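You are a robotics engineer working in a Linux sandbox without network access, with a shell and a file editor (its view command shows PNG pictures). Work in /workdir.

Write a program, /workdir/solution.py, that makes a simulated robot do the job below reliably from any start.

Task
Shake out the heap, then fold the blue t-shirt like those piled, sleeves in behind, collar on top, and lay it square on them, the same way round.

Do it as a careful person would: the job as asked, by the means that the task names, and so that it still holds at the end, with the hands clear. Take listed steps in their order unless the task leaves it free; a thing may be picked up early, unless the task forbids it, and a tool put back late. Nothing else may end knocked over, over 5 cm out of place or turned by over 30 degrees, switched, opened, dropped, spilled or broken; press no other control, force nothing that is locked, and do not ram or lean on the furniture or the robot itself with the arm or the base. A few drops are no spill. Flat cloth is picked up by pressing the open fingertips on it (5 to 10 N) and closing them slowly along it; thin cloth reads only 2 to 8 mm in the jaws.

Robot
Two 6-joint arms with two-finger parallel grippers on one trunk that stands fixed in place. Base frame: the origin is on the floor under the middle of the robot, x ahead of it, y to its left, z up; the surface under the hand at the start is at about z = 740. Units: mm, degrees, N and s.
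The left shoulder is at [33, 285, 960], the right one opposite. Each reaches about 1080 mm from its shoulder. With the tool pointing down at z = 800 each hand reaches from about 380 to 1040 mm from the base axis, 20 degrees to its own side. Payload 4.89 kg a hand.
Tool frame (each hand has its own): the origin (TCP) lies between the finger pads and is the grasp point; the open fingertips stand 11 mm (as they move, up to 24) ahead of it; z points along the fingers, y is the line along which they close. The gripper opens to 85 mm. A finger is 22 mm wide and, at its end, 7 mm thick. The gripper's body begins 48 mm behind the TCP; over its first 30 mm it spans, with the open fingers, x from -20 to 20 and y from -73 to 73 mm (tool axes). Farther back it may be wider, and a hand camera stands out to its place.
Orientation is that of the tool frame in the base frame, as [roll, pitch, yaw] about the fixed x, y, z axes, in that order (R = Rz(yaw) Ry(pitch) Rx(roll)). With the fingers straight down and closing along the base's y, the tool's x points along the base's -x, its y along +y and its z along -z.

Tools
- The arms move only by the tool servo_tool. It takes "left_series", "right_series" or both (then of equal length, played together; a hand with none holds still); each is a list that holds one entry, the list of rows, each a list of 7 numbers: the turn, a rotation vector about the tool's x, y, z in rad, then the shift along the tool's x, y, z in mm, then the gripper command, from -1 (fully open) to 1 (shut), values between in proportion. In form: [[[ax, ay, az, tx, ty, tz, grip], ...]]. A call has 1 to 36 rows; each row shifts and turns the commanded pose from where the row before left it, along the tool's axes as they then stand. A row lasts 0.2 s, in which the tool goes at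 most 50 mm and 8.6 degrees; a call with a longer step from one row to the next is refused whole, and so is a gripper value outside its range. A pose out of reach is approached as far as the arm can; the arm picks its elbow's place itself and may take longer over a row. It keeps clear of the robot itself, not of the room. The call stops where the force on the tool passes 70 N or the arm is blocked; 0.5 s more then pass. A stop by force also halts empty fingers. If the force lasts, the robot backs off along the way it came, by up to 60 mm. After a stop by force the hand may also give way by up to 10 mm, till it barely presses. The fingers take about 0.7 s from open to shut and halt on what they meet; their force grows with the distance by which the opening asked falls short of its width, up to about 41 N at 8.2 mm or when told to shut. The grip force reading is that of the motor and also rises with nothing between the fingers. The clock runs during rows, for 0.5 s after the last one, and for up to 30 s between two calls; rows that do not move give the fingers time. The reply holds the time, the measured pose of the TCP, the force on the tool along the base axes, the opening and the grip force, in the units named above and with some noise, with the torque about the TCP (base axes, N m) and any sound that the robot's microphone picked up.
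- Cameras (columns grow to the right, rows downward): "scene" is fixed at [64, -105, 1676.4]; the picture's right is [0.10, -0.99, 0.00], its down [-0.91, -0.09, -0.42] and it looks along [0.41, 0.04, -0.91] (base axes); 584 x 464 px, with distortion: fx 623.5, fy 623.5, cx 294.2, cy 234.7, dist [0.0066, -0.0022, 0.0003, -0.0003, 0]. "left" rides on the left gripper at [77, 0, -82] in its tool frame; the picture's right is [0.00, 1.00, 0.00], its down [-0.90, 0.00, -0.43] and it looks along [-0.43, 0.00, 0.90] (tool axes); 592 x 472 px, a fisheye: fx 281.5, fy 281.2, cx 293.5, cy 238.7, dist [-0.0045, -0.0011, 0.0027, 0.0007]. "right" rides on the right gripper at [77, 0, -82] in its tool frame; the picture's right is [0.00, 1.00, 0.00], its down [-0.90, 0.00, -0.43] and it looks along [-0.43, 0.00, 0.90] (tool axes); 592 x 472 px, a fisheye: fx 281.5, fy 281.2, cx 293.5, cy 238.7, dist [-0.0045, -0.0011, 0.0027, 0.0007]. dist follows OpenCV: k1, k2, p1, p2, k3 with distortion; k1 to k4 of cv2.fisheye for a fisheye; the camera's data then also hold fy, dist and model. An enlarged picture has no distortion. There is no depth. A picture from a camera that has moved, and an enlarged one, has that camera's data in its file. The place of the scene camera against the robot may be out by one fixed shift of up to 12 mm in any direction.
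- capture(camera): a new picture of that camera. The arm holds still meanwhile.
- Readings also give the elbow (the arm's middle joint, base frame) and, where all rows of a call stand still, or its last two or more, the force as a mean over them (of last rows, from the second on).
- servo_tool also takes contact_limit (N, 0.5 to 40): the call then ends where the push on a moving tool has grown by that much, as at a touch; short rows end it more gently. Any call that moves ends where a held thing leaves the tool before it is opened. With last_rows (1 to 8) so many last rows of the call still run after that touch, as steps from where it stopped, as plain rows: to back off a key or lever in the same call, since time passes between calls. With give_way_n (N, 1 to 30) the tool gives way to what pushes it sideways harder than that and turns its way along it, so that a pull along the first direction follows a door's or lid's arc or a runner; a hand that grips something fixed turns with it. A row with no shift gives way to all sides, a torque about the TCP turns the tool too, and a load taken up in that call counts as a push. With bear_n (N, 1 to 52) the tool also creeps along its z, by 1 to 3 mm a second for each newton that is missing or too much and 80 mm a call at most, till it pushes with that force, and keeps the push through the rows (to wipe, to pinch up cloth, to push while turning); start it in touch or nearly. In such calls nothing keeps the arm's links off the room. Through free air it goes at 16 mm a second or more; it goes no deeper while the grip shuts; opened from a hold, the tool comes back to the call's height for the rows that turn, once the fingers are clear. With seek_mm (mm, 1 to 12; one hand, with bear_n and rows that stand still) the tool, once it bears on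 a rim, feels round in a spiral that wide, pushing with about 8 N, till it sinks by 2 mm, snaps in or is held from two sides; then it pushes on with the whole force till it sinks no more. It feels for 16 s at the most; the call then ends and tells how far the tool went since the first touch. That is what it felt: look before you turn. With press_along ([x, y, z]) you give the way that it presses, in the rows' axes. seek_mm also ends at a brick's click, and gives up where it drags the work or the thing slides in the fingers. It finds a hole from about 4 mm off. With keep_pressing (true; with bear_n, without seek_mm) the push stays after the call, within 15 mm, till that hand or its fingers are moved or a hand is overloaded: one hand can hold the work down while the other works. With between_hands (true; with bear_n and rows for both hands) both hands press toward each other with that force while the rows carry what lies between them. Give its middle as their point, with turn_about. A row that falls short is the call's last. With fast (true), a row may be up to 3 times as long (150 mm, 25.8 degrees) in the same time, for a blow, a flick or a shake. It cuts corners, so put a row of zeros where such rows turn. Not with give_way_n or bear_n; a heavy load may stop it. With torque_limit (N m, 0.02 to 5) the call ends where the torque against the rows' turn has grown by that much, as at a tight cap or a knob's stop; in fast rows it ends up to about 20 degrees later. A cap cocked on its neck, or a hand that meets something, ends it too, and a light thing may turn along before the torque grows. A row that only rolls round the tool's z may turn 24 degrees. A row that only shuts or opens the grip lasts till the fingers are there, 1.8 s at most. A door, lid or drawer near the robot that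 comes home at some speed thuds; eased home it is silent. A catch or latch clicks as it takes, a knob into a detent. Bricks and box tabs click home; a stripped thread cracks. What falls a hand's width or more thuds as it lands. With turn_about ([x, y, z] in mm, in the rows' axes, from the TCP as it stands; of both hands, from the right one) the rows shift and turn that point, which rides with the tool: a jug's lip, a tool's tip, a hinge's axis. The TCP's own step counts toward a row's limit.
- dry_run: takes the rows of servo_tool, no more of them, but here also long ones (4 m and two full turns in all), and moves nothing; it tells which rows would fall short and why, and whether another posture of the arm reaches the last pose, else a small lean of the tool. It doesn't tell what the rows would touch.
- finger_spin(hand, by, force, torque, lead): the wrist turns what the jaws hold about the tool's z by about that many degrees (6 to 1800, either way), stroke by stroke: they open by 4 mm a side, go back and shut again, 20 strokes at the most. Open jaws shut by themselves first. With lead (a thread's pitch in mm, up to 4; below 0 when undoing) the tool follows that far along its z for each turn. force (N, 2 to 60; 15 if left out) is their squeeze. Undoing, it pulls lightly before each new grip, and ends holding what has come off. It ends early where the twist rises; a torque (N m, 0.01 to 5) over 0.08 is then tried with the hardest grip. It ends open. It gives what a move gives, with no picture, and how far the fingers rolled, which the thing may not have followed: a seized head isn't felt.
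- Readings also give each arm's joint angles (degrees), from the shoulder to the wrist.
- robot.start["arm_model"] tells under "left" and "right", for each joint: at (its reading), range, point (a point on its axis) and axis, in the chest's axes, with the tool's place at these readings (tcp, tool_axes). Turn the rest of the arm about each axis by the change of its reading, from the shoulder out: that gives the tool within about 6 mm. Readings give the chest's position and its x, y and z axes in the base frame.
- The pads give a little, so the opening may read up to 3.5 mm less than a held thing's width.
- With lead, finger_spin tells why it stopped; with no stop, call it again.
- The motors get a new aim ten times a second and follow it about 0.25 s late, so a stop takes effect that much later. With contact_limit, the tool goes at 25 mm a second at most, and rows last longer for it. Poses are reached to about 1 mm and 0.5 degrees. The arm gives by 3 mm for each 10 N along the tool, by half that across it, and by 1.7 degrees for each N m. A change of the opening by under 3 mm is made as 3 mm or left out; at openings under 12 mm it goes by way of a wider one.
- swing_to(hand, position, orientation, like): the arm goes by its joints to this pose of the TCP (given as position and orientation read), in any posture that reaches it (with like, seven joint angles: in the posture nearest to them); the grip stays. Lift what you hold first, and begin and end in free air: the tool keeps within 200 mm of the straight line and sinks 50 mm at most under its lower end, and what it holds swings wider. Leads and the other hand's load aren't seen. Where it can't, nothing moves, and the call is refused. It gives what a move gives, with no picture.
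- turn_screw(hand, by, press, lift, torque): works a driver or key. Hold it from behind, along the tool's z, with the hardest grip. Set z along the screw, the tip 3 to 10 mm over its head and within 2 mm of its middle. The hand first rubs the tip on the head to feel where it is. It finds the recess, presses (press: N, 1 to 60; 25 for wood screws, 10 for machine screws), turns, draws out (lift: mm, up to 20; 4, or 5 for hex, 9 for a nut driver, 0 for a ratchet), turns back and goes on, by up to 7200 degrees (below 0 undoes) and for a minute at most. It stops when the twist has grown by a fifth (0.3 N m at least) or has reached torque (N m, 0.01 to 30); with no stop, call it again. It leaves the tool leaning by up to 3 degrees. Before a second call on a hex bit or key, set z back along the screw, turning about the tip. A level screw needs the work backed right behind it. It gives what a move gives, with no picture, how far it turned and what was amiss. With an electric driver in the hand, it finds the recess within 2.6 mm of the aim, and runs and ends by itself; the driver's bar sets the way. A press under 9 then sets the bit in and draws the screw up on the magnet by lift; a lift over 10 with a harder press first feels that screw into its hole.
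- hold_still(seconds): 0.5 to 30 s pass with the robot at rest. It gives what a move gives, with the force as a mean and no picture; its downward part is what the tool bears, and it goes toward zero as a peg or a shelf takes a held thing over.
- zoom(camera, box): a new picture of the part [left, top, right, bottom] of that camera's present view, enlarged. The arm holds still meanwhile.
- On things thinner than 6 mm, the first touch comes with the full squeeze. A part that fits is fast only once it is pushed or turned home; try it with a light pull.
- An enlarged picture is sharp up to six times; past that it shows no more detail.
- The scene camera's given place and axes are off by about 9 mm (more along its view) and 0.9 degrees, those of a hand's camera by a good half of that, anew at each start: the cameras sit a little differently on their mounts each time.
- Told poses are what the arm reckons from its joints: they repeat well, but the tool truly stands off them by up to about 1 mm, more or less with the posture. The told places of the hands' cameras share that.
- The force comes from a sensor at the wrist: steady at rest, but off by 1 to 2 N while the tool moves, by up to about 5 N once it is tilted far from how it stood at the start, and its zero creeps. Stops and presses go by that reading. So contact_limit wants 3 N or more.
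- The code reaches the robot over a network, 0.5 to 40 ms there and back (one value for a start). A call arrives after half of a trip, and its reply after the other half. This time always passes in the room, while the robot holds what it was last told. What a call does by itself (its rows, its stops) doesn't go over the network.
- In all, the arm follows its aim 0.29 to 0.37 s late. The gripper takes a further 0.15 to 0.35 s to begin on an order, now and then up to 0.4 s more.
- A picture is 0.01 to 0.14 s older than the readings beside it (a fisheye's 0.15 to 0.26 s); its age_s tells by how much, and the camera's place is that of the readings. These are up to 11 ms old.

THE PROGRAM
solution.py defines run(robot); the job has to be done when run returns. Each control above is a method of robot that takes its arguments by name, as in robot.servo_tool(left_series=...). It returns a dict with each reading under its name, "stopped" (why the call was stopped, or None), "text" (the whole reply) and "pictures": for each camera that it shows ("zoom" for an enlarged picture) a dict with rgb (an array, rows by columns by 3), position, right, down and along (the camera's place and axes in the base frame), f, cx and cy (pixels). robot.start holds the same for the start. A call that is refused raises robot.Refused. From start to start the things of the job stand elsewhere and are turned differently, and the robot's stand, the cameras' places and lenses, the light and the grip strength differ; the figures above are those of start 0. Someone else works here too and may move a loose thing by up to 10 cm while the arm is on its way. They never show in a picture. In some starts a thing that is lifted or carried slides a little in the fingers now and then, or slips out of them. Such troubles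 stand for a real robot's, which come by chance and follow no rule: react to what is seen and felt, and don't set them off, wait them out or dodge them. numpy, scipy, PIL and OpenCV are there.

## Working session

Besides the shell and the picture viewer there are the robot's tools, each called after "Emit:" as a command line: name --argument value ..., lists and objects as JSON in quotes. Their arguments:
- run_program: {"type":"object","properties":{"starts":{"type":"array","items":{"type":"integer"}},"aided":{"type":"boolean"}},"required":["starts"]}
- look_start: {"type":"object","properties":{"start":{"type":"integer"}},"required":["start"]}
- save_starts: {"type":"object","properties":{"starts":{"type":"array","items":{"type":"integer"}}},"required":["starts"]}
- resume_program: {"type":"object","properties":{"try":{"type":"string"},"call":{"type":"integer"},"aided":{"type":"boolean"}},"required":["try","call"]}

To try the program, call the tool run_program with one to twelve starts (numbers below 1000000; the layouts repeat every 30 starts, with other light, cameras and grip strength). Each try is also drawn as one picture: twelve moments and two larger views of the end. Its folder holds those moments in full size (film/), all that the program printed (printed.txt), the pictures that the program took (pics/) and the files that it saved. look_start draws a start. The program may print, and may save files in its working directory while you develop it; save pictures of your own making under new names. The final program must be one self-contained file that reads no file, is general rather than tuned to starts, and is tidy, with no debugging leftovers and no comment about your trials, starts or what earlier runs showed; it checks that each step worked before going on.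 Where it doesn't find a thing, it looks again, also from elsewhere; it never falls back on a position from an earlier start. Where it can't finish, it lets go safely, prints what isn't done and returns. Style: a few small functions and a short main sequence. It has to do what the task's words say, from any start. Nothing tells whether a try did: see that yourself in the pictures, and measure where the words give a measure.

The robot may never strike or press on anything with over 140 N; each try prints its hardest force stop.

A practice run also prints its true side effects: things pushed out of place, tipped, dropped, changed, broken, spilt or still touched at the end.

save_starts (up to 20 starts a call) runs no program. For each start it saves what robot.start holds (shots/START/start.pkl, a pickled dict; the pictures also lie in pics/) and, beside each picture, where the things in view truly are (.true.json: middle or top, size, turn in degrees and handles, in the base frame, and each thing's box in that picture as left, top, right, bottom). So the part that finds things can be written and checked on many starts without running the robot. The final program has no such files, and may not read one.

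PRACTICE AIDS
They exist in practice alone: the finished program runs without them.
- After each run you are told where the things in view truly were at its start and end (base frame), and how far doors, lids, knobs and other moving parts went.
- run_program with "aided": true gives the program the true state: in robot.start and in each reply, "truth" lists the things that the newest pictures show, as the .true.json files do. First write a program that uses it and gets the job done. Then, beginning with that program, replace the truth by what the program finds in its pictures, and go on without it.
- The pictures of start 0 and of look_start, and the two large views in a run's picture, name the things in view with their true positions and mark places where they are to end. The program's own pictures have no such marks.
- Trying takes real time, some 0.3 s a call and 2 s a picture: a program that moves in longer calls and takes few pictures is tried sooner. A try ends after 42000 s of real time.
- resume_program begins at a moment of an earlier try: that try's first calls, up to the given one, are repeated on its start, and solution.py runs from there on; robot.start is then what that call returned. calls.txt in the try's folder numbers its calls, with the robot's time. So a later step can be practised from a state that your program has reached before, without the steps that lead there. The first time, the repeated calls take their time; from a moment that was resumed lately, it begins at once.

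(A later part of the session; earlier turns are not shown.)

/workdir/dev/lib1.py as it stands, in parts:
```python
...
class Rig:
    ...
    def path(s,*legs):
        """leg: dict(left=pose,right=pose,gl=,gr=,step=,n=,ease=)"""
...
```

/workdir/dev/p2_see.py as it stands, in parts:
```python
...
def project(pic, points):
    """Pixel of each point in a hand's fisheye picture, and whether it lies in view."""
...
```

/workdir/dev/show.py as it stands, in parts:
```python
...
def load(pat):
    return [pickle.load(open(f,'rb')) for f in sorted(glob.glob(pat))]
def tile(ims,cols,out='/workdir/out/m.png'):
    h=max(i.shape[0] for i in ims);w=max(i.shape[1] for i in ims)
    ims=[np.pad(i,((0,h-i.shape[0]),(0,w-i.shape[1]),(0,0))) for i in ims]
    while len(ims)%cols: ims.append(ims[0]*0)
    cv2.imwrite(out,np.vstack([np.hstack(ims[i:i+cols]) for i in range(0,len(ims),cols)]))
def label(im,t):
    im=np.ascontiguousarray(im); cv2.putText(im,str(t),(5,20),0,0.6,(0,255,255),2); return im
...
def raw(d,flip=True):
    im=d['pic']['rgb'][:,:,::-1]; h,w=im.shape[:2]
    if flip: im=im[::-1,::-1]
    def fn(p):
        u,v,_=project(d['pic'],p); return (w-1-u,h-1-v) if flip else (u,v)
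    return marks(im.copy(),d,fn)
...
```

View /workdir/out/m.png

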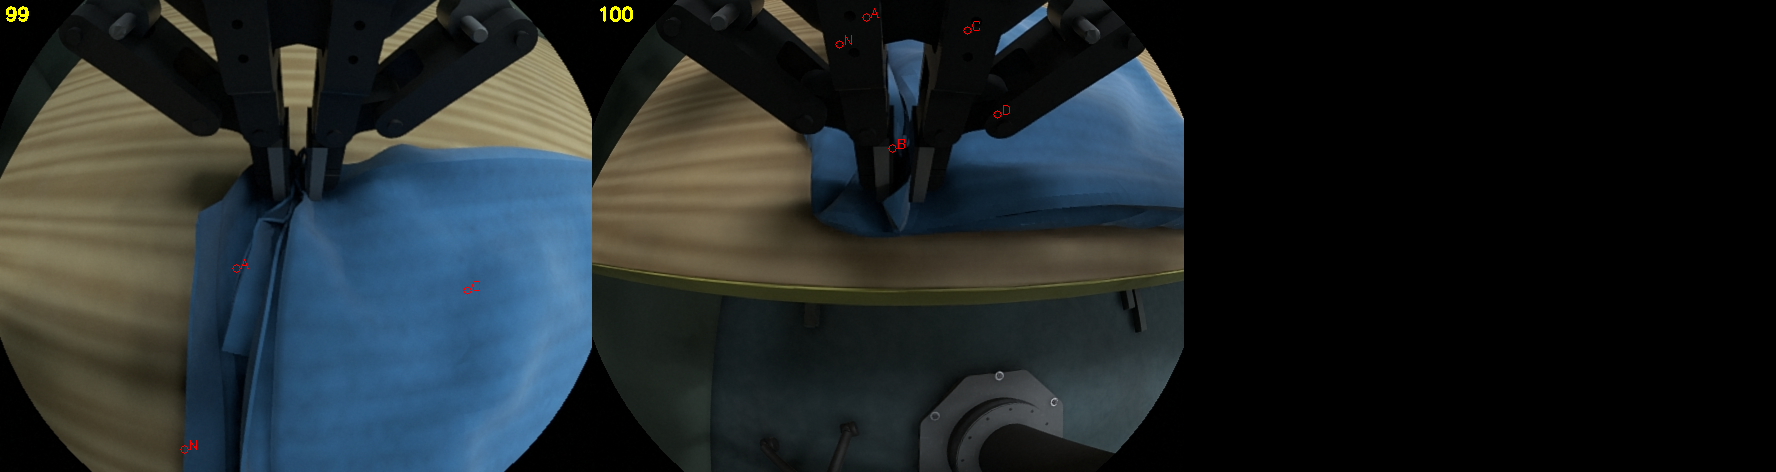

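```bash
cd /workdir; cat dev/show.py | head -60; grep -n "pinch\|pins\|snap\|cap" runs/018_start49/log.txt | tail -30 | cut -c1-200; tail -40 runs/018_start49/log.txt | cut -c1-220
```

```text
import pickle,glob,sys,cv2,numpy as np
sys.path.insert(0,'/workdir/dev')
from geo import *
def load(pat):
    return [pickle.load(open(f,'rb')) for f in sorted(glob.glob(pat))]
def tile(ims,cols,out='/workdir/out/m.png'):
    h=max(i.shape[0] for i in ims);w=max(i.shape[1] for i in ims)
    ims=[np.pad(i,((0,h-i.shape[0]),(0,w-i.shape[1]),(0,0))) for i in ims]
    while len(ims)%cols: ims.append(ims[0]*0)
    cv2.imwrite(out,np.vstack([np.hstack(ims[i:i+cols]) for i in range(0,len(ims),cols)]))
def label(im,t):
    im=np.ascontiguousarray(im); cv2.putText(im,str(t),(5,20),0,0.6,(0,255,255),2); return im
def marks(im,d,fn):
    if d.get('truth'):
        for i,p in enumerate(d['truth']['own_corners']+[d['truth']['neck']]):
            u,v=fn(np.array(p)); cv2.circle(im,(int(u),int(v)),4,(0,0,255),1); cv2.putText(im,'ABCDN'[i],(int(u)+4,int(v)),0,.45,(0,0,255),1)
    return im
def top(d,res=2.,xr=(200,1100),yr=(-250,750),z=745):
    im,ok=ortho(d['pic'],z,xr,yr,res); im=im[:,:,::-1].copy()
    return marks(im,d,lambda p:((yr[1]-p[1])/res,(xr[1]-p[0])/res))
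def raw(d,flip=True):
    im=d['pic']['rgb'][:,:,::-1]; h,w=im.shape[:2]
    if flip: im=im[::-1,::-1]
    def fn(p):
        u,v,_=project(d['pic'],p); return (w-1-u,h-1-v) if flip else (u,v)
    return marks(im.copy(),d,fn)
import json
def pics(run):
    out=[]
    for f in sorted(glob.glob(f'{run}/pics/*.png')):
        p={k:(np.array(v) if isinstance(v,list) else v) for k,v in json.load(open(f[:-3]+'json')).items()}
        p['rgb']=cv2.imread(f)[:,:,::-1].copy(); out.append(dict(pic=p,name=f.split('/')[-1][:-4]))
    return out
104:#64 cap left
105:#65 cap right [[664, 90, 753], [365, -115, 756], [602, 258, 741], [791, 405, 741]] [836.0, 405.0, 749.0] 0.36
121:#74 cap left
122:#75 cap right [[487, 43, 742], [875, -143, 747], [533, 283, 747], [653, 581, 733]] [831.0, 520.0, 747.0] 0.57
136:#83 cap left
137:#84 cap right [[335, -136, 742], [784, -119, 755], [868, 398, 741], [422, 409, 741]] [526.0, 532.0, 742.0] 0.89
151:#92 cap left
152:#93 cap right [[701, -142, 742], [407, -120, 756], [524, 414, 747], [826, 398, 741]] [478.0, 533.0, 742.0] 0.78
164:#99 cap left
165:#100 cap right [[495, -131, 758], [406, -120, 756], [525, 412, 745], [403, 409, 753]] [480.0, 532.0, 742.0] 0.53
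175:#105 cap left
176:#106 cap right [[509, -26, 1037], [405, -39, 1038], [524, 207, 745], [403, 205, 753]] [481.0, 328.0, 742.0] 0.33
180:#109 cap left
181:#110 cap right [[535, 302, 747], [412, 306, 746], [524, 211, 745], [403, 210, 749]] [480.0, 331.0, 742.0] 0.28
185:#112 cap right [[535, 302, 747], [412, 306, 746], [524, 211, 745], [403, 210, 749]] [480.0, 331.0, 742.0] 0.28
186:pile [ 645.5 -359.1] -9.76 350.6 278.18 pins {'left': array([591.2, 297. ]), 'right': array([342.2, 301. ])} hem 56.96 bite 76.0
192:snap over pile
193:#117 cap scene
195:snap landed
196:#119 cap scene
197:#120 cap left
198:#121 cap right [[743, -292, 820], [729, -423, 829], [657, -316, 802], [644, -388, 792]] [722.0, -365.0, 838.0] 0.23
201:snap end
202:#123 cap left
203:#124 cap right [[833, -317, 808], [769, -422, 798], [681, -306, 798], [751, -299, 802]] [779.0, -215.0, 769.0] 0.29
204:#125 cap scene
206:snap turned
207:#127 cap right [[833, -317, 808], [769, -422, 798], [681, -306, 798], [751, -299, 802]] [779.0, -215.0, 769.0] 0.29
209:snap turned
210:#129 cap right [[833, -317, 808], [769, -422, 798], [681, -306, 798], [751, -299, 802]] [779.0, -215.0, 769.0] 0.29
#103 rows 9 t=225.8 (+2.5) real 98 |l [ 570 -102  768] F[-0.8 -3.6 12.4] w4.8 |r [348 -90 768] F[-0.3 -4.3 14.4] w5.9 
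#104 rows 9 t=228.2 (+2.4) real 73 |l [ 575  -44 1039] F[ 0.8 -0.9  0.4] w4.1 |r [ 348  -33 1040] F[-0.2 -0.5 -0.3] w5.2 
collar due [469.6 320.1] held 649.45 hang 281.45
#105 cap left
#106 cap right [[509, -26, 1037], [405, -39, 1038], [524, 207, 745], [403, 205, 753]] [481.0, 328.0, 742.0] 0.33
collar seen [470.3 348.5]
#107 rows 10 t=231.1 (+2.9) real 90 |l [581 265 783] F[-0.4 -0.4  1.3] w4.4 |r [353 274 781] F[-0.1 -0.7  0.6] w5.2 
#108 rows 13 t=235.2 (+4.1) real 94 |l [ 620  360 1104] F[-0.2 -0.3 -0.2] w85.1 |r [ 622  -14 1104] F[-0.8  0.   0. ] w84.7 
#109 cap left
#110 cap right [[535, 302, 747], [412, 306, 746], [524, 211, 745], [403, 210, 749]] [480.0, 331.0, 742.0] 0.28
=== look ['heap', 'tip', 'ends', 'ends', 'ends', 'tip', 'ends', 'side', 'near side', 'far side', 'half'] extent 431.04 128.78 area 103996
strip [467.6 355. ] 89.09 len 366.48 w [293.  305.9] bulge 5.2 skew 1.01 letters 0
#111 rows 5 t=237.2 (+2.0) real 6 |r [ 631 -354 1144] F[-0.1  0.  -0.5] w84.7 
#112 cap right [[535, 302, 747], [412, 306, 746], [524, 211, 745], [403, 210, 749]] [480.0, 331.0, 742.0] 0.28
pile [ 645.5 -359.1] -9.76 350.6 278.18 pins {'left': array([591.2, 297. ]), 'right': array([342.2, 301. ])} hem 56.96 bite 76.0
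#113 rows 12 t=240.4 (+3.2) real 23 |l [591 297 784] F[ 0.6 -0.9  0.4] w76.2 |r [340 301 786] F[-0.5  0.   0.2] w75.8 
#114 rows 3 t=241.7 (+1.3) real 52 |l [591 296 761] F[-1.2 -1.3  7.1] w77.3 |r [343 301 760] F[-1.9 -1.   7.6] w77.0 
press left 734.2 6.7 right 734.2 7.4
#115 rows 14 t=245.9 (+4.2) real 248 |l [592 261 771] F[-2.2  4.8 17.6] w6.3 |r [342 265 771] F[-0.4  3.4 11.1] w7.0 
#116 rows 17 t=250.0 (+4.1) real 198 |l [ 496 -202 1120] F[ 0.4 -0.3 -0.6] w4.8 |r [ 453 -455 1121] F[-0.6  0.6 -0.5] w6.3 
snap over pile
#117 cap scene
#118 rows 13 t=253.3 (+3.3) real 163 |l [ 762 -244  829] F[-1.4 -0.7  0.3] w5.2 |r [ 723 -500  831] F[-2.4  1.4  3.7] w6.7 
snap landed
#119 cap scene
#120 cap left
#121 cap right [[743, -292, 820], [729, -423, 829], [657, -316, 802], [644, -388, 792]] [722.0, -365.0, 838.0] 0.23
sweep 81.0 -4
#122 rows 16 t=258.4 (+5.1) real 156 |l [ 616  361 1103] F[ 0.  -0.7 -0.4] w84.7 |r [ 632 -360 1142] F[-0.4 -0.5 -0.2] w84.7 
snap end
#123 cap left
#124 cap right [[833, -317, 808], [769, -422, 798], [681, -306, 798], [751, -299, 802]] [779.0, -215.0, 769.0] 0.29
#125 cap scene
#126 rows 5 t=260.2 (+1.8) real 5 |r [ 637 -360 1144] F[-0.8 -0.2  0. ] w84.7 
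snap turned
#127 cap right [[833, -317, 808], [769, -422, 798], [681, -306, 798], [751, -299, 802]] [779.0, -215.0, 769.0] 0.29
#128 rows 10 t=262.9 (+2.7) real 7 |r [ 636 -359 1144] F[-0.6 -0.1  0.1] w84.7 
snap turned
#129 cap right [[833, -317, 808], [769, -422, 798], [681, -306, 798], [751, -299, 802]] [779.0, -215.0, 769.0] 0.29
finished ['heap', 'tip', 'ends', 'ends', 'ends', 'tip', 'ends', 'side', 'near side', 'far side', 'half', 'pile'] 8432.61
```

```bash
cd /workdir; cat > dev/vv.py <<'E'
import sys; sys.path.insert(0,'/workdir/dev')
from show import *
ims=[]
for a in sys.argv[2:]:
    run,ns=a.split(':')
    for n in ns.split(','):
        f=glob.glob(f'/workdir/runs/{run}/c{int(n):03d}_*.pkl')[0]
        d=pickle.load(open(f,'rb')); d['truth']=None
        ims.append(label(raw(d,flip='scene' not in f),run[-2:]+':'+n))
tile(ims,int(sys.argv[1]))
E
python dev/vv.py 3 021_start56:98,99 021_start42:93,94 021_start31:96,97 021_start33:96,97 021_start34:97
```

```text
(no output)
```

View /workdir/out/m.png

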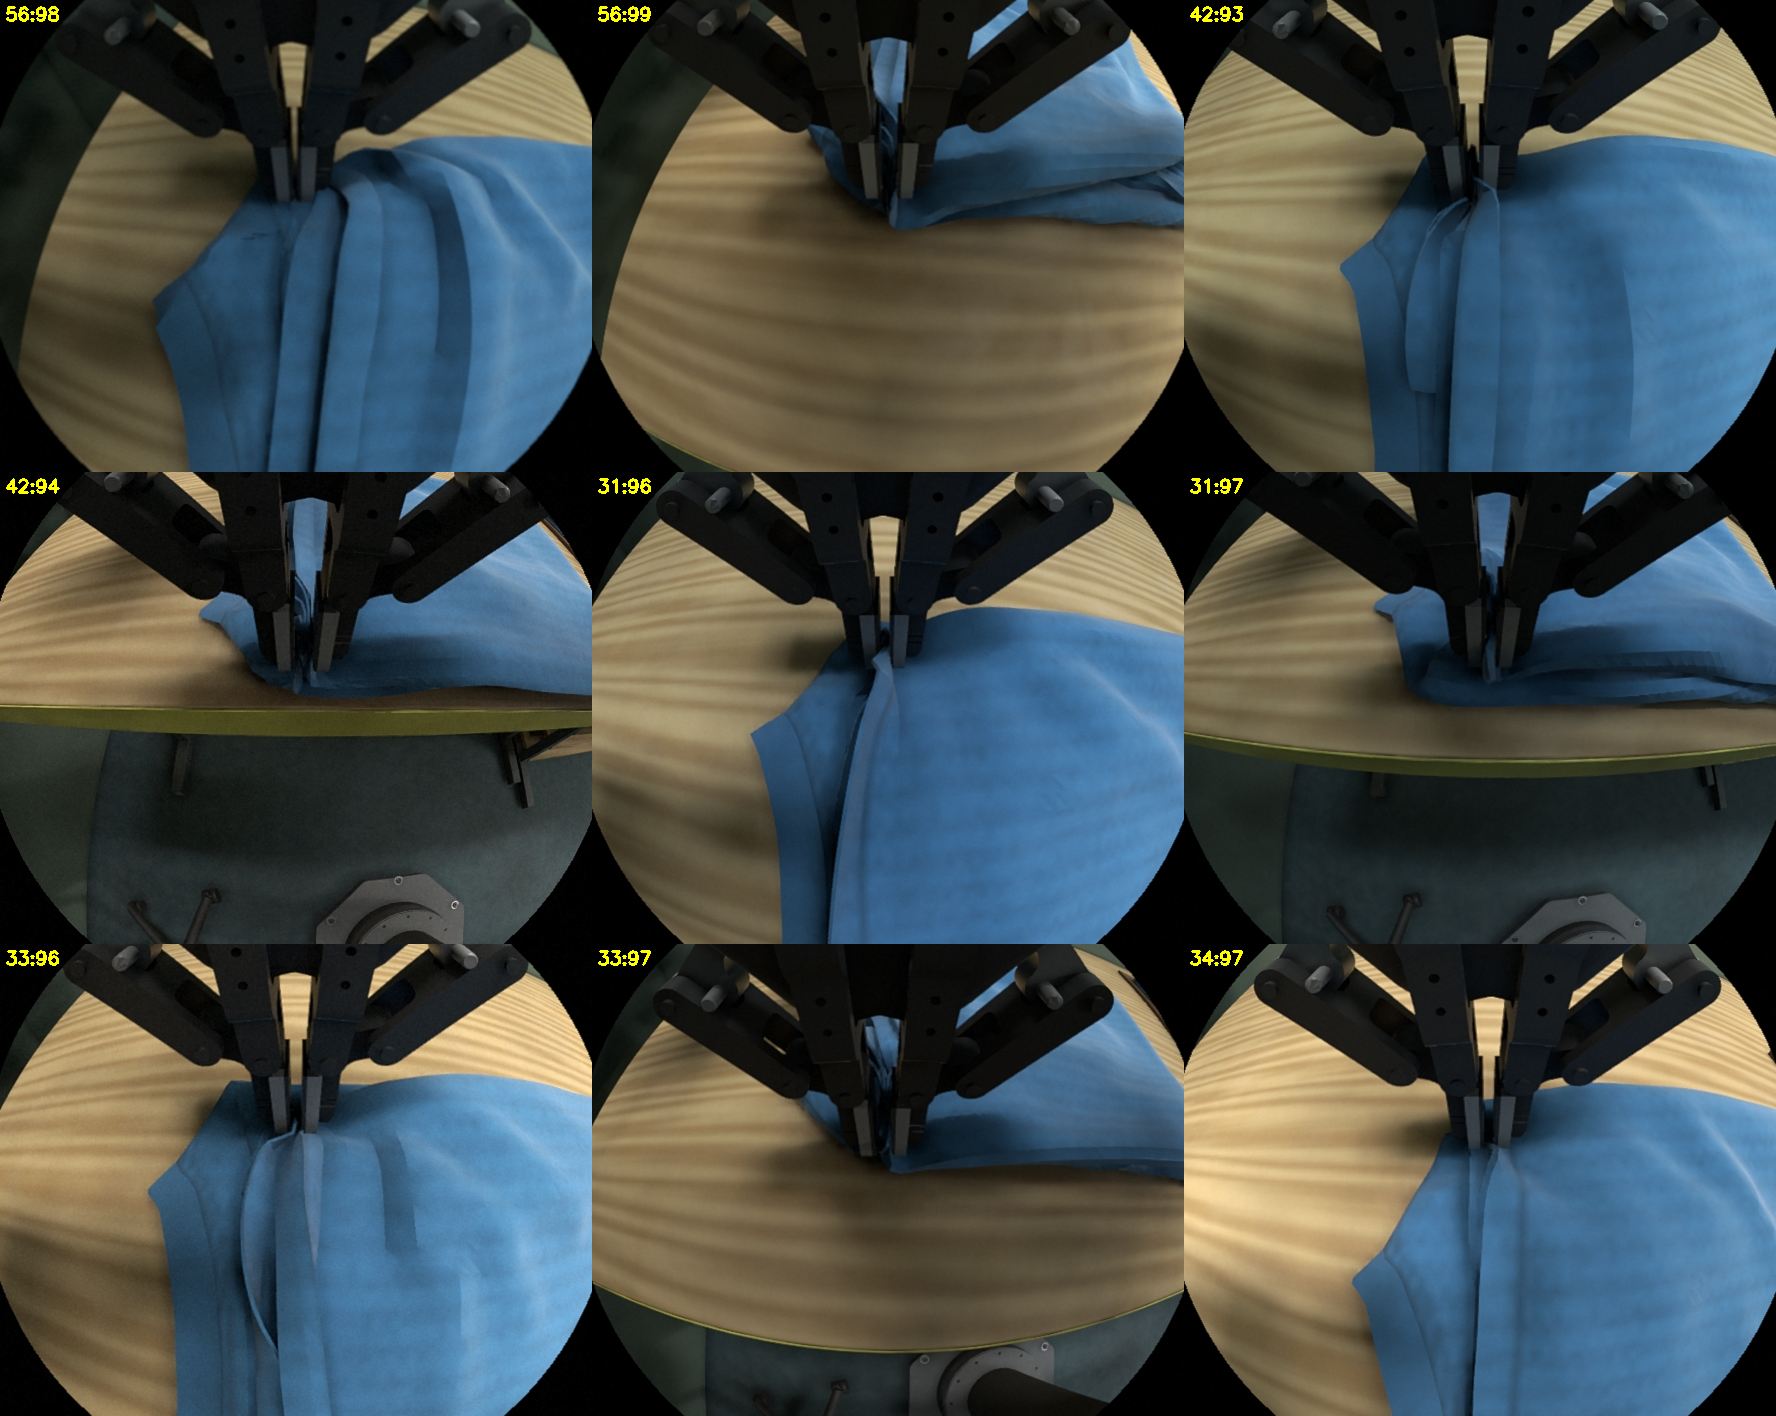

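```bash
cd /workdir; for s in 49 56 42 31 33 34; do echo == $s; grep -n -A12 "^half" runs/021_start$s/log.txt | cut -c1-200 | head -14;  grep -A12 "collar seen" runs/021_start$s/log.txt | tail -7| cut -c1-200; grep "^press" runs/021_start$s/log.txt | tail -4; done; cat dev/tv.py; sed -n 80,100p runs/021_start42/calls.txt | cut -c1-150
```

```text
== 49
131:half {'left': array([ 572. , -124.6]), 'right': array([ 352.4, -128.6])}
132-#82 rows 9 t=163.3 (+2.6) real 49 |l [ 573 -124  780] F[-0.6 -0.2  0.2] w45.9 |r [ 352 -128  781] F[-0.4  0.   0.3] w45.9 
133-#83 rows 3 t=164.6 (+1.3) real 125 |l [ 574 -125  765] F[-1.5 -0.3  5.3] w46.2 |r [ 352 -129  765] F[-0.5  0.2  8.2] w46.2 
134-press left 738.9 5.1 right 738.9 7.9
135-#84 rows 9 t=167.1 (+2.5) real 247 |l [ 573 -103  768] F[-1.3 -3.9 12.4] w5.2 |r [ 351 -106  768] F[ 1.2 -1.5  8.2] w4.4 
136-#85 rows 9 t=169.6 (+2.5) real 100 |l [ 574  -34 1036] F[-0.1 -0.5 -0.4] w4.4 |r [ 346  -39 1036] F[ 0.2  0.  -0.3] w4.4 
137-collar due [456.1 320. ] held 640.49 hang 277.49
138-#86 cap left
139-#87 cap right [[528, -28, 1036], [403, 4, 1028], [524, 212, 753], [392, 219, 755]] [458.0, 338.0, 742.0] 0.33
140-collar seen [455.6 356.9]
141-#88 rows 11 t=172.6 (+3.0) real 110 |l [571 284 784] F[-0.1 -1.2  0.9] w4.4 |r [344 279 782] F[ 0.  -0.4  0.8] w4.4 
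142-#89 rows 13 t=176.6 (+4.0) real 116 |l [ 620  360 1104] F[-0.4  0.1 -0.4] w84.7 |r [ 620  -18 1103] F[-0.7 -0.1 -0.1] w85.1 
143-#90 cap left
#92 rows 14 t=180.3 (+3.7) real 11 |l [ 454  100 1124] F[0.1 0.5 0.2] w84.7 |r [ 651 -429 1125] F[-0.3 -0.3  0.1] w85.1 
#93 cap right [[525, 316, 746], [365, 296, 750], [524, 219, 750], [392, 228, 749]] [460.0, 343.0, 742.0] 0.28
#94 cap left
strip [459.5 351.7] 90.27 len 351.57 w [280.7 295. ] bulge 4.41 skew 1.03 letters 0
neat True
pile [ 651.4 -353.1] -9.79 353.97 278.77 pins {'left': array([579. , 316.7]), 'right': array([340.3, 315.6])} hem 23.14 bite 45.0
#95 rows 4 t=182.2 (+1.9) real 6 |l [ 619  357 1012] F[-0.4 -1.  -0.3] w84.7 
press left 736.7 6.0 right 736.7 5.3
press left 738.9 5.1 right 738.9 7.9
press left 741.7 7.8 right 741.7 7.8
press left 737.1 15.0
== 56
129:half {'left': array([ 565.5, -262.2]), 'right': array([ 339.4, -254.1])}
130-#81 rows 10 t=162.4 (+2.9) real 44 |l [ 575 -262  779] F[-1.2  0.5  0.6] w45.9 |r [ 345 -255  781] F[ 0.8 -0.6 -0.3] w46.2 
131-#82 rows 3 t=163.6 (+1.2) real 95 |l [ 572 -262  767] F[0.2 0.5 5.8] w46.2 |r [ 347 -254  766] F[-0.3 -0.4  6.1] w47.3 
132-press left 741.1 5.2 right 741.1 6.4
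133-#83 rows 9 t=166.7 (+3.1) real 148 |l [ 572 -240  769] F[-1.8 -1.1 10.9] w3.1 |r [ 346 -232  769] F[ 1.3 -3.3 13. ] w6.5 
134-#84 rows 9 t=169.1 (+2.4) real 104 |l [ 568  -40 1035] F[-0.2  0.6  0.3] w3.1 |r [ 336  -34 1036] F[ 0.6 -0.6 -0.4] w5.4 
135-collar due [450.2 320. ] held 638.88 hang 275.88
136-#85 cap left
137-#86 cap right [[547, -35, 1031], [395, -9, 1033], [516, 195, 751], [396, 175, 766]] [458.0, 326.0, 742.0] 0.3
138-collar seen [450.1 340.3]
139-#87 rows 10 t=171.9 (+2.8) real 126 |l [567 259 782] F[-0.2 -0.5  1.2] w3.1 |r [334 268 783] F[ 0.6 -1.2  1.6] w5.4 
140-#88 rows 13 t=175.9 (+4.0) real 131 |l [ 575  250 1103] F[ 0.4  0.1 -0.1] w85.3 |r [ 574 -200 1103] F[ 0.2 -0.4 -0.5] w85.3 
141-#89 cap left
#91 rows 12 t=179.2 (+3.3) real 11 |l [ 457  109 1124] F[0.5 0.4 0.5] w85.3 |r [ 429 -595 1127] F[ 0.4 -0.1  0.1] w85.3 
#92 cap right [[540, 322, 758], [363, 306, 750], [520, 231, 752], [393, 216, 748]] [452.0, 353.0, 742.0] 0.27
#93 cap left
strip [451.9 365.6] 93.32 len 350.75 w [285.2 291.2] bulge 5.74 skew 2.38 letters 0
neat True
pile [ 429.  -517.9] -3.6 353.56 278.15 pins {'left': array([575.3, 337.2]), 'right': array([332.6, 323.1])} hem 21.5 bite 45.0
#94 rows 4 t=181.2 (+2.0) real 5 |l [ 614  376 1010] F[0.1 0.9 0.5] w85.3 
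press left 736.7 6.3 right 736.7 4.0
press left 741.1 5.2 right 741.1 6.4
press left 741.6 7.9 right 741.6 9.4
press left 787.6 4.7
== 42
119:half {'left': array([633.4, -46.3]), 'right': array([421.6, -42.9])}
120-#76 rows 10 t=153.7 (+2.9) real 27 |l [639 -47 781] F[-0.2  0.1 -0.5] w46.4 |r [419 -44 781] F[ 0.4  1.2 -0.1] w46.0 
121-#77 rows 3 t=154.9 (+1.2) real 42 |l [636 -46 766] F[-0.6  0.2  6.2] w46.8 |r [421 -42 766] F[-0.7  0.7  6.3] w46.4 
122-press left 739.1 6.7 right 739.1 6.4
123-#78 rows 9 t=157.3 (+2.4) real 261 |l [635 -24 768] F[-2.7 -1.9 12.4] w4.4 |r [421 -20 768] F[-1.9 -2.2 14.9] w6.0 
124-#79 rows 9 t=159.7 (+2.4) real 246 |l [ 638  -38 1034] F[-1.  -0.3 -0.4] w4.0 |r [ 416  -36 1034] F[ 0.7  0.4 -0.6] w6.0 
125-collar due [529.9 320. ] held 639.05 hang 276.05
126-#80 cap left
127-#81 cap right [[570, -38, 1030], [483, -23, 1035], [614, 182, 752], [457, 170, 761]] [533.0, 302.0, 742.0] 0.29
128-collar seen [529.9 323.5]
129-#82 rows 10 t=162.5 (+2.8) real 150 |l [642 245 783] F[-1.3 -1.2  2.1] w4.0 |r [419 248 783] F[1.6 0.1 1.3] w6.0 
130-#83 rows 13 t=166.4 (+3.9) real 103 |l [ 694  456 1104] F[-0.2  0.   0. ] w85.2 |r [ 695   14 1102] F[ 0.4  1.1 -0.4] w85.2 
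131-#84 cap left
#86 rows 15 t=171.1 (+4.7) real 14 |l [ 530   72 1122] F[-0.5  0.5  0.3] w85.2 |r [ 717 -388 1122] F[ 0.2  0.7 -0.7] w85.2 
#87 cap right [[571, 291, 745], [486, 282, 744], [614, 192, 748], [455, 184, 753]] [532.0, 310.0, 742.0] 0.27
#88 cap left
strip [531.3 326.3] 90.18 len 350.27 w [270.9 289.8] bulge 2.84 skew 0.71 letters 0
neat True
pile [ 716.  -312.3] -5.95 358.04 281.45 pins {'left': array([645.8, 291.1]), 'right': array([417. , 290.4])} hem 20.53 bite 45.0
#89 rows 4 t=173.6 (+2.5) real 5 |l [ 684  329 1015] F[-0.1  0.2 -0.3] w85.2 
press left 736.7 4.7 right 736.7 5.4
press left 739.1 6.7 right 739.1 6.4
press left 741.9 7.5 right 741.9 5.7
press left 787.1 5.9
== 31
125:half {'left': array([706.8, -94.1]), 'right': array([490.7, -94.6])}
126-#79 rows 10 t=157.5 (+3.0) real 38 |l [708 -94 780] F[-0.5  0.   0.3] w46.4 |r [489 -93 781] F[-0.1 -0.1  0.5] w46.0 
127-#80 rows 3 t=158.8 (+1.3) real 65 |l [708 -94 765] F[-1.   0.3  4.2] w46.4 |r [490 -94 766] F[-1.5  0.7  8.1] w46.4 
128-press left 739.0 3.9 right 739.0 7.6
129-#81 rows 9 t=162.0 (+3.2) real 225 |l [709 -73 767] F[-0.7 -2.6  9.2] w8.0 |r [490 -73 768] F[-1.3 -3.3 13. ] w7.2 
130-#82 rows 9 t=164.6 (+2.6) real 268 |l [ 713  -36 1038] F[-0.2 -0.4 -0.2] w6.8 |r [ 489  -36 1038] F[ 0.1 -0.1  0.1] w6.1 
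131-collar due [605.5 320. ] held 642.17 hang 279.17
132-#83 cap left
133-#84 cap right [[652, -29, 1035], [572, -48, 1032], [674, 195, 748], [548, 185, 761]] [606.0, 317.0, 742.0] 0.3
134-collar seen [605.7 335. ]
135-#85 rows 10 t=167.6 (+3.0) real 218 |l [717 262 782] F[-0.4 -0.5  2.3] w7.2 |r [492 261 782] F[ 0.1 -0.8  1.5] w6.5 
136-#86 rows 13 t=171.4 (+3.8) real 86 |l [ 757  410 1105] F[-0.3 -0.3 -0.2] w84.7 |r [ 733   -6 1102] F[-0.8  0.2 -0.1] w85.1 
137-#87 cap left
#89 rows 14 t=176.1 (+4.7) real 11 |l [ 603   80 1124] F[-0.3 -0.1  0.1] w84.7 |r [ 789 -438 1125] F[ 0.  -0.5  0.4] w85.1 
#90 cap right [[655, 294, 747], [581, 298, 746], [674, 202, 746], [544, 201, 755]] [605.0, 322.0, 742.0] 0.27
#91 cap left
strip [605.8 335.2] 90.86 len 348.86 w [273.4 283.8] bulge 3.64 skew 0.34 letters 0
neat True
pile [ 789.4 -360.4] 16.79 357.98 282.37 pins {'left': array([722. , 301.4]), 'right': array([490.6, 297.9])} hem 17.72 bite 45.0
#92 rows 4 t=178.8 (+2.7) real 7 |l [ 763  340 1014] F[-0.2  0.1  0.3] w84.7 
press left 737.3 3.3
press left 736.5 0.8
press left 733.7 5.6
press left 733.7 2.7
== 33
125:half {'left': array([565.5, -88.4]), 'right': array([348.9, -83. ])}
126-#79 rows 9 t=156.3 (+2.6) real 24 |l [566 -90 781] F[-0.5 -0.6  0.8] w46.4 |r [348 -82 781] F[0.1 0.4 0.5] w46.0 
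127-#80 rows 3 t=157.7 (+1.4) real 63 |l [568 -88 765] F[-0.9 -0.3  5.1] w46.4 |r [348 -82 765] F[0.2 1.5 6.9] w46.8 
128-press left 739.0 4.3 right 739.0 6.4
129-#81 rows 9 t=160.8 (+3.1) real 349 |l [567 -66 768] F[-1.  -3.  10.5] w3.9 |r [348 -61 768] F[ 0.6 -3.6 14.2] w6.2 
130-#82 rows 9 t=163.4 (+2.6) real 224 |l [ 569  -39 1041] F[-0.5 -0.3  0.6] w3.9 |r [ 345  -32 1039] F[ 0.2  0.5 -0.2] w5.1 
131-collar due [458.1 320. ] held 644.55 hang 281.55
132-#83 cap left
133-#84 cap right [[508, -18, 1039], [412, -26, 1026], [533, 201, 752], [390, 191, 759]] [464.0, 328.0, 742.0] 0.31
134-collar seen [458.1 340.2]
135-#85 rows 10 t=167.1 (+3.7) real 130 |l [570 265 782] F[-0.6 -1.   2.7] w3.9 |r [345 271 783] F[1.  0.1 0.9] w3.9 
136-#86 rows 13 t=171.0 (+3.9) real 121 |l [ 599  358 1104] F[-0.3 -0.5  0.6] w85.0 |r [ 598    5 1103] F[-0.2  0.  -0.4] w85.0 
137-#87 cap left
#89 rows 14 t=174.7 (+3.7) real 11 |l [ 455   88 1122] F[0.2 0.  0.7] w85.0 |r [ 620 -412 1125] F[-0.1  0.7  0.4] w85.0 
#90 cap right [[553, 301, 748], [412, 295, 747], [533, 209, 749], [389, 206, 750]] [466.0, 335.0, 742.0] 0.28
#91 cap left
strip [455.2 348.6] 90.66 len 361.46 w [274.5 285.8] bulge 1.89 skew 1.88 letters 0
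neat True
pile [ 618.3 -336.3] -13.74 346.21 272.16 pins {'left': array([571.9, 308. ]), 'right': array([339.4, 305.3])} hem 42.93 bite 57.93
#92 rows 4 t=176.4 (+1.7) real 5 |l [ 612  348 1013] F[-0.2 -0.5  1.3] w85.0 
press left 738.0 4.8 right 736.7 8.3
press left 736.7 5.1 right 736.7 4.3
press left 739.0 4.3 right 739.0 6.4
press left 739.3 7.3 right 739.3 6.9
== 34
127:half {'left': array([764.2,  25.6]), 'right': array([548.3,  21.6])}
128-#80 rows 10 t=163.0 (+2.9) real 32 |l [763  25 783] F[-1.1  0.7  0.1] w46.0 |r [548  23 780] F[-0.4 -0.1  0.6] w46.4 
129-#81 rows 3 t=164.3 (+1.3) real 75 |l [766  26 766] F[-0.3  0.5  6.9] w46.4 |r [547  22 765] F[-0.3  0.6  5.7] w46.8 
130-press left 739.0 6.8 right 739.0 5.1
131-#82 rows 9 t=167.4 (+3.1) real 329 |l [766  46 769] F[-1.  -2.9 12.8] w5.6 |r [548  44 768] F[-0.1 -3.4 13.1] w6.8 
132-#83 rows 10 t=170.3 (+2.9) real 223 |l [ 769   10 1042] F[-0.3  0.6  0. ] w4.8 |r [ 545    8 1042] F[ 0.1  0.2 -0.1] w5.6 
133-collar due [650.  364.7] held 647.36 hang 284.36
134-#84 cap left
135-#85 cap right [[726, 27, 1037], [608, -14, 1013], [726, 243, 750], [595, 223, 764]] [631.0, 364.0, 742.0] 0.32
136-collar seen [649.8 375.8]
137-#86 rows 10 t=173.3 (+3.0) real 103 |l [763 308 782] F[-0.6  0.1  0.1] w5.2 |r [537 305 781] F[-0.1 -0.7  0.8] w5.6 
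138-#87 rows 13 t=177.1 (+3.8) real 104 |l [ 781  528 1104] F[-0.6  0.  -0.4] w85.2 |r [ 626  132 1104] F[-0.4  0.3 -0.1] w85.2 
139-#88 cap left
#90 rows 15 t=181.8 (+4.7) real 11 |l [ 653  118 1123] F[-0.6  0.7  0.4] w85.2 |r [ 750 -279 1124] F[-0.5  0.   0.2] w85.2 
#91 cap right [[726, 332, 748], [610, 337, 748], [726, 247, 749], [589, 237, 750]] [631.0, 367.0, 742.0] 0.28
#92 cap left
strip [644.5 380.3] 91.66 len 354.41 w [288.1 280.4] bulge 2.6 skew 1.16 letters 0
neat True
pile [ 749.5 -199.7] 8.96 351.73 276.55 pins {'left': array([768.5, 348.4]), 'right': array([522.6, 341.2])} hem 28.81 bite 45.0
#93 rows 4 t=184.4 (+2.6) real 7 |l [ 807  387 1015] F[-0.7  0.8 -0.4] w85.2 
press left 739.2 5.0 right 738.8 4.3
press left 739.0 6.8 right 739.0 5.1
press left 741.5 6.6 right 741.5 6.6
press left 784.3 3.4
# top view from hand pictures with a 50 mm grid:  tv.py run cols x0,x1,y0,y1,z n1+n2 ...
import sys; sys.path.insert(0,'/workdir/dev')
from show import *
def topview(run,ns,xr,yr,z,res=1.25):
    acc=0;W=0
    for n in ns:
        d=pickle.load(open(glob.glob(f'/workdir/runs/{run}/c{int(n):03d}_*.pkl')[0],'rb'))
        im,ok=ortho(d['pic'],z,xr,yr,res)
        X=xr[1]-np.arange(im.shape[0])*res; Y=yr[1]-np.arange(im.shape[1])*res; p=d['pic']['position']
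        w=ok*(((X[:,None]-p[0])**2+(Y[None]-p[1])**2+(p[2]-z)**2)/500**2)**-12*np.where(im.max(2)<45,1e-6,1)+1e-30
        acc=acc+im[:,:,::-1]*w[...,None];W=W+w
        if d.get('truth'): T=d
    im=np.ascontiguousarray((acc/W[...,None]).astype('u1'))
    fn=lambda p:((yr[1]-p[1])/res,(xr[1]-p[0])/res)
    for x in range(-(-xr[0]//100)*100,xr[1],100):
        cv2.putText(im,str(x),(0,int((xr[1]-x)/res)),0,.35,(255,255,255),1)
        for y in range(-(-yr[0]//100)*100,yr[1],100):
            u,v=fn((x,y)); cv2.drawMarker(im,(int(u),int(v)),(255,255,255),0,5); cv2.putText(im,str(y),(int(u)-10,im.shape[0]-3),0,.35,(255,255,255),1)
    return label(marks(im,T,fn) if 'T' in dir() else im,ns[-1])
if __name__=='__main__':
    b=list(map(int,sys.argv[3].split(',')))
    tile([topview(sys.argv[1],a.split('+'),b[:2],b[2:4],b[4]) for a in sys.argv[4:]],int(sys.argv[2]))
80 159.7 s capture
81 159.8 s capture
82 162.5 s servo_tool
83 166.4 s servo_tool
84 166.4 s capture
85 166.4 s capture
86 171.1 s servo_tool
87 171.1 s capture
88 171.2 s capture
89 173.6 s servo_tool
90 177.5 s servo_tool
91 178.7 s servo_tool
92 181.1 s servo_tool
93 181.1 s capture
94 181.1 s capture
95 185.0 s servo_tool
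96 185.0 s capture
97 188.4 s servo_tool
98 188.4 s capture
99 188.4 s capture
100 188.4 s capture
```

```bash
cd /workdir; python dev/vv.py 3 018_start49:117,119,120,121,124,125
```

```text
(no output)
```

View /workdir/out/m.png

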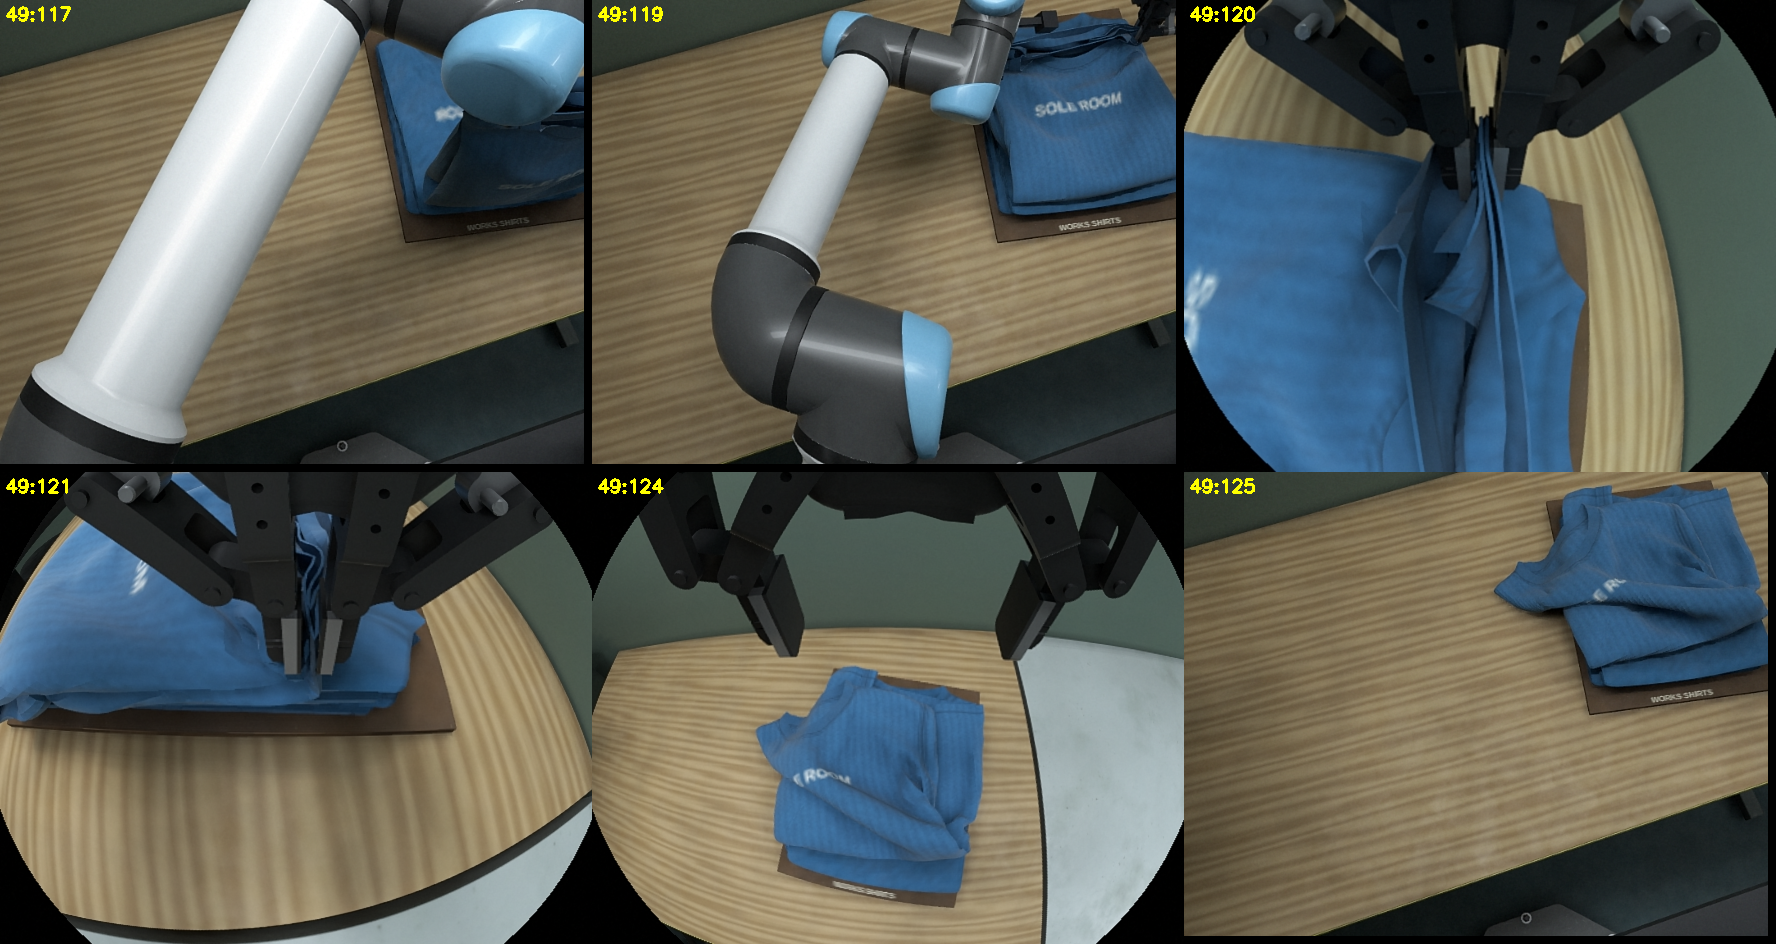

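```bash
cd /workdir; cat > dev/pk.py <<'E'
import sys; sys.path.insert(0,'/workdir/dev')
from show import *
P={'49':(94,459.5,351.7,90.27),'56':(93,451.9,365.6,93.32),'42':(88,531.3,326.3,90.18),'31':(91,605.8,335.2,90.86),'33':(91,455.2,348.6,90.66),'34':(92,644.5,380.3,91.66)}
ims=[]
for s,(n,x,y,a) in P.items():
    d=pickle.load(open(glob.glob(f'/workdir/runs/021_start{s}/c{n:03d}_*.pkl')[0],'rb'))
    up=np.array([np.cos(np.radians(a)),np.sin(np.radians(a))]); le=np.array([-up[1],up[0]])
    res=0.45
    D,O=np.meshgrid(np.arange(-25,130,res),np.arange(170,-170,-res),indexing='ij')
    pts=np.array([x,y])-D[...,None]*up+O[...,None]*le
    u,v,_=project(d['pic'],np.dstack([pts,np.full(D.shape,746.)]).reshape(-1,3))
    im=cv2.remap(d['pic']['rgb'][:,:,::-1].copy(),u.reshape(D.shape).astype('f4'),v.reshape(D.shape).astype('f4'),cv2.INTER_CUBIC)
    g=im[...,0].astype('f4'); m=np.median(g[200:300,200:500]); blue=im[...,0]>im[...,2]
    e=np.clip(128+(g-m)*5,0,255).astype('u1'); im[blue]=np.dstack([e]*3)[blue]
    for dd in range(0,130,20):
        for o in (-138,-117,-80,0,80,117,138): cv2.drawMarker(im,(int((170-o)/res),int((dd+25)/res)),(0,0,255),0,5)
        cv2.putText(im,str(dd),(0,int((dd+25)/res)+4),0,.4,(255,255,255),1)
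    ims.append(label(im,s))
tile(ims,2)
E
python dev/pk.py
```

```text
(no output)
```

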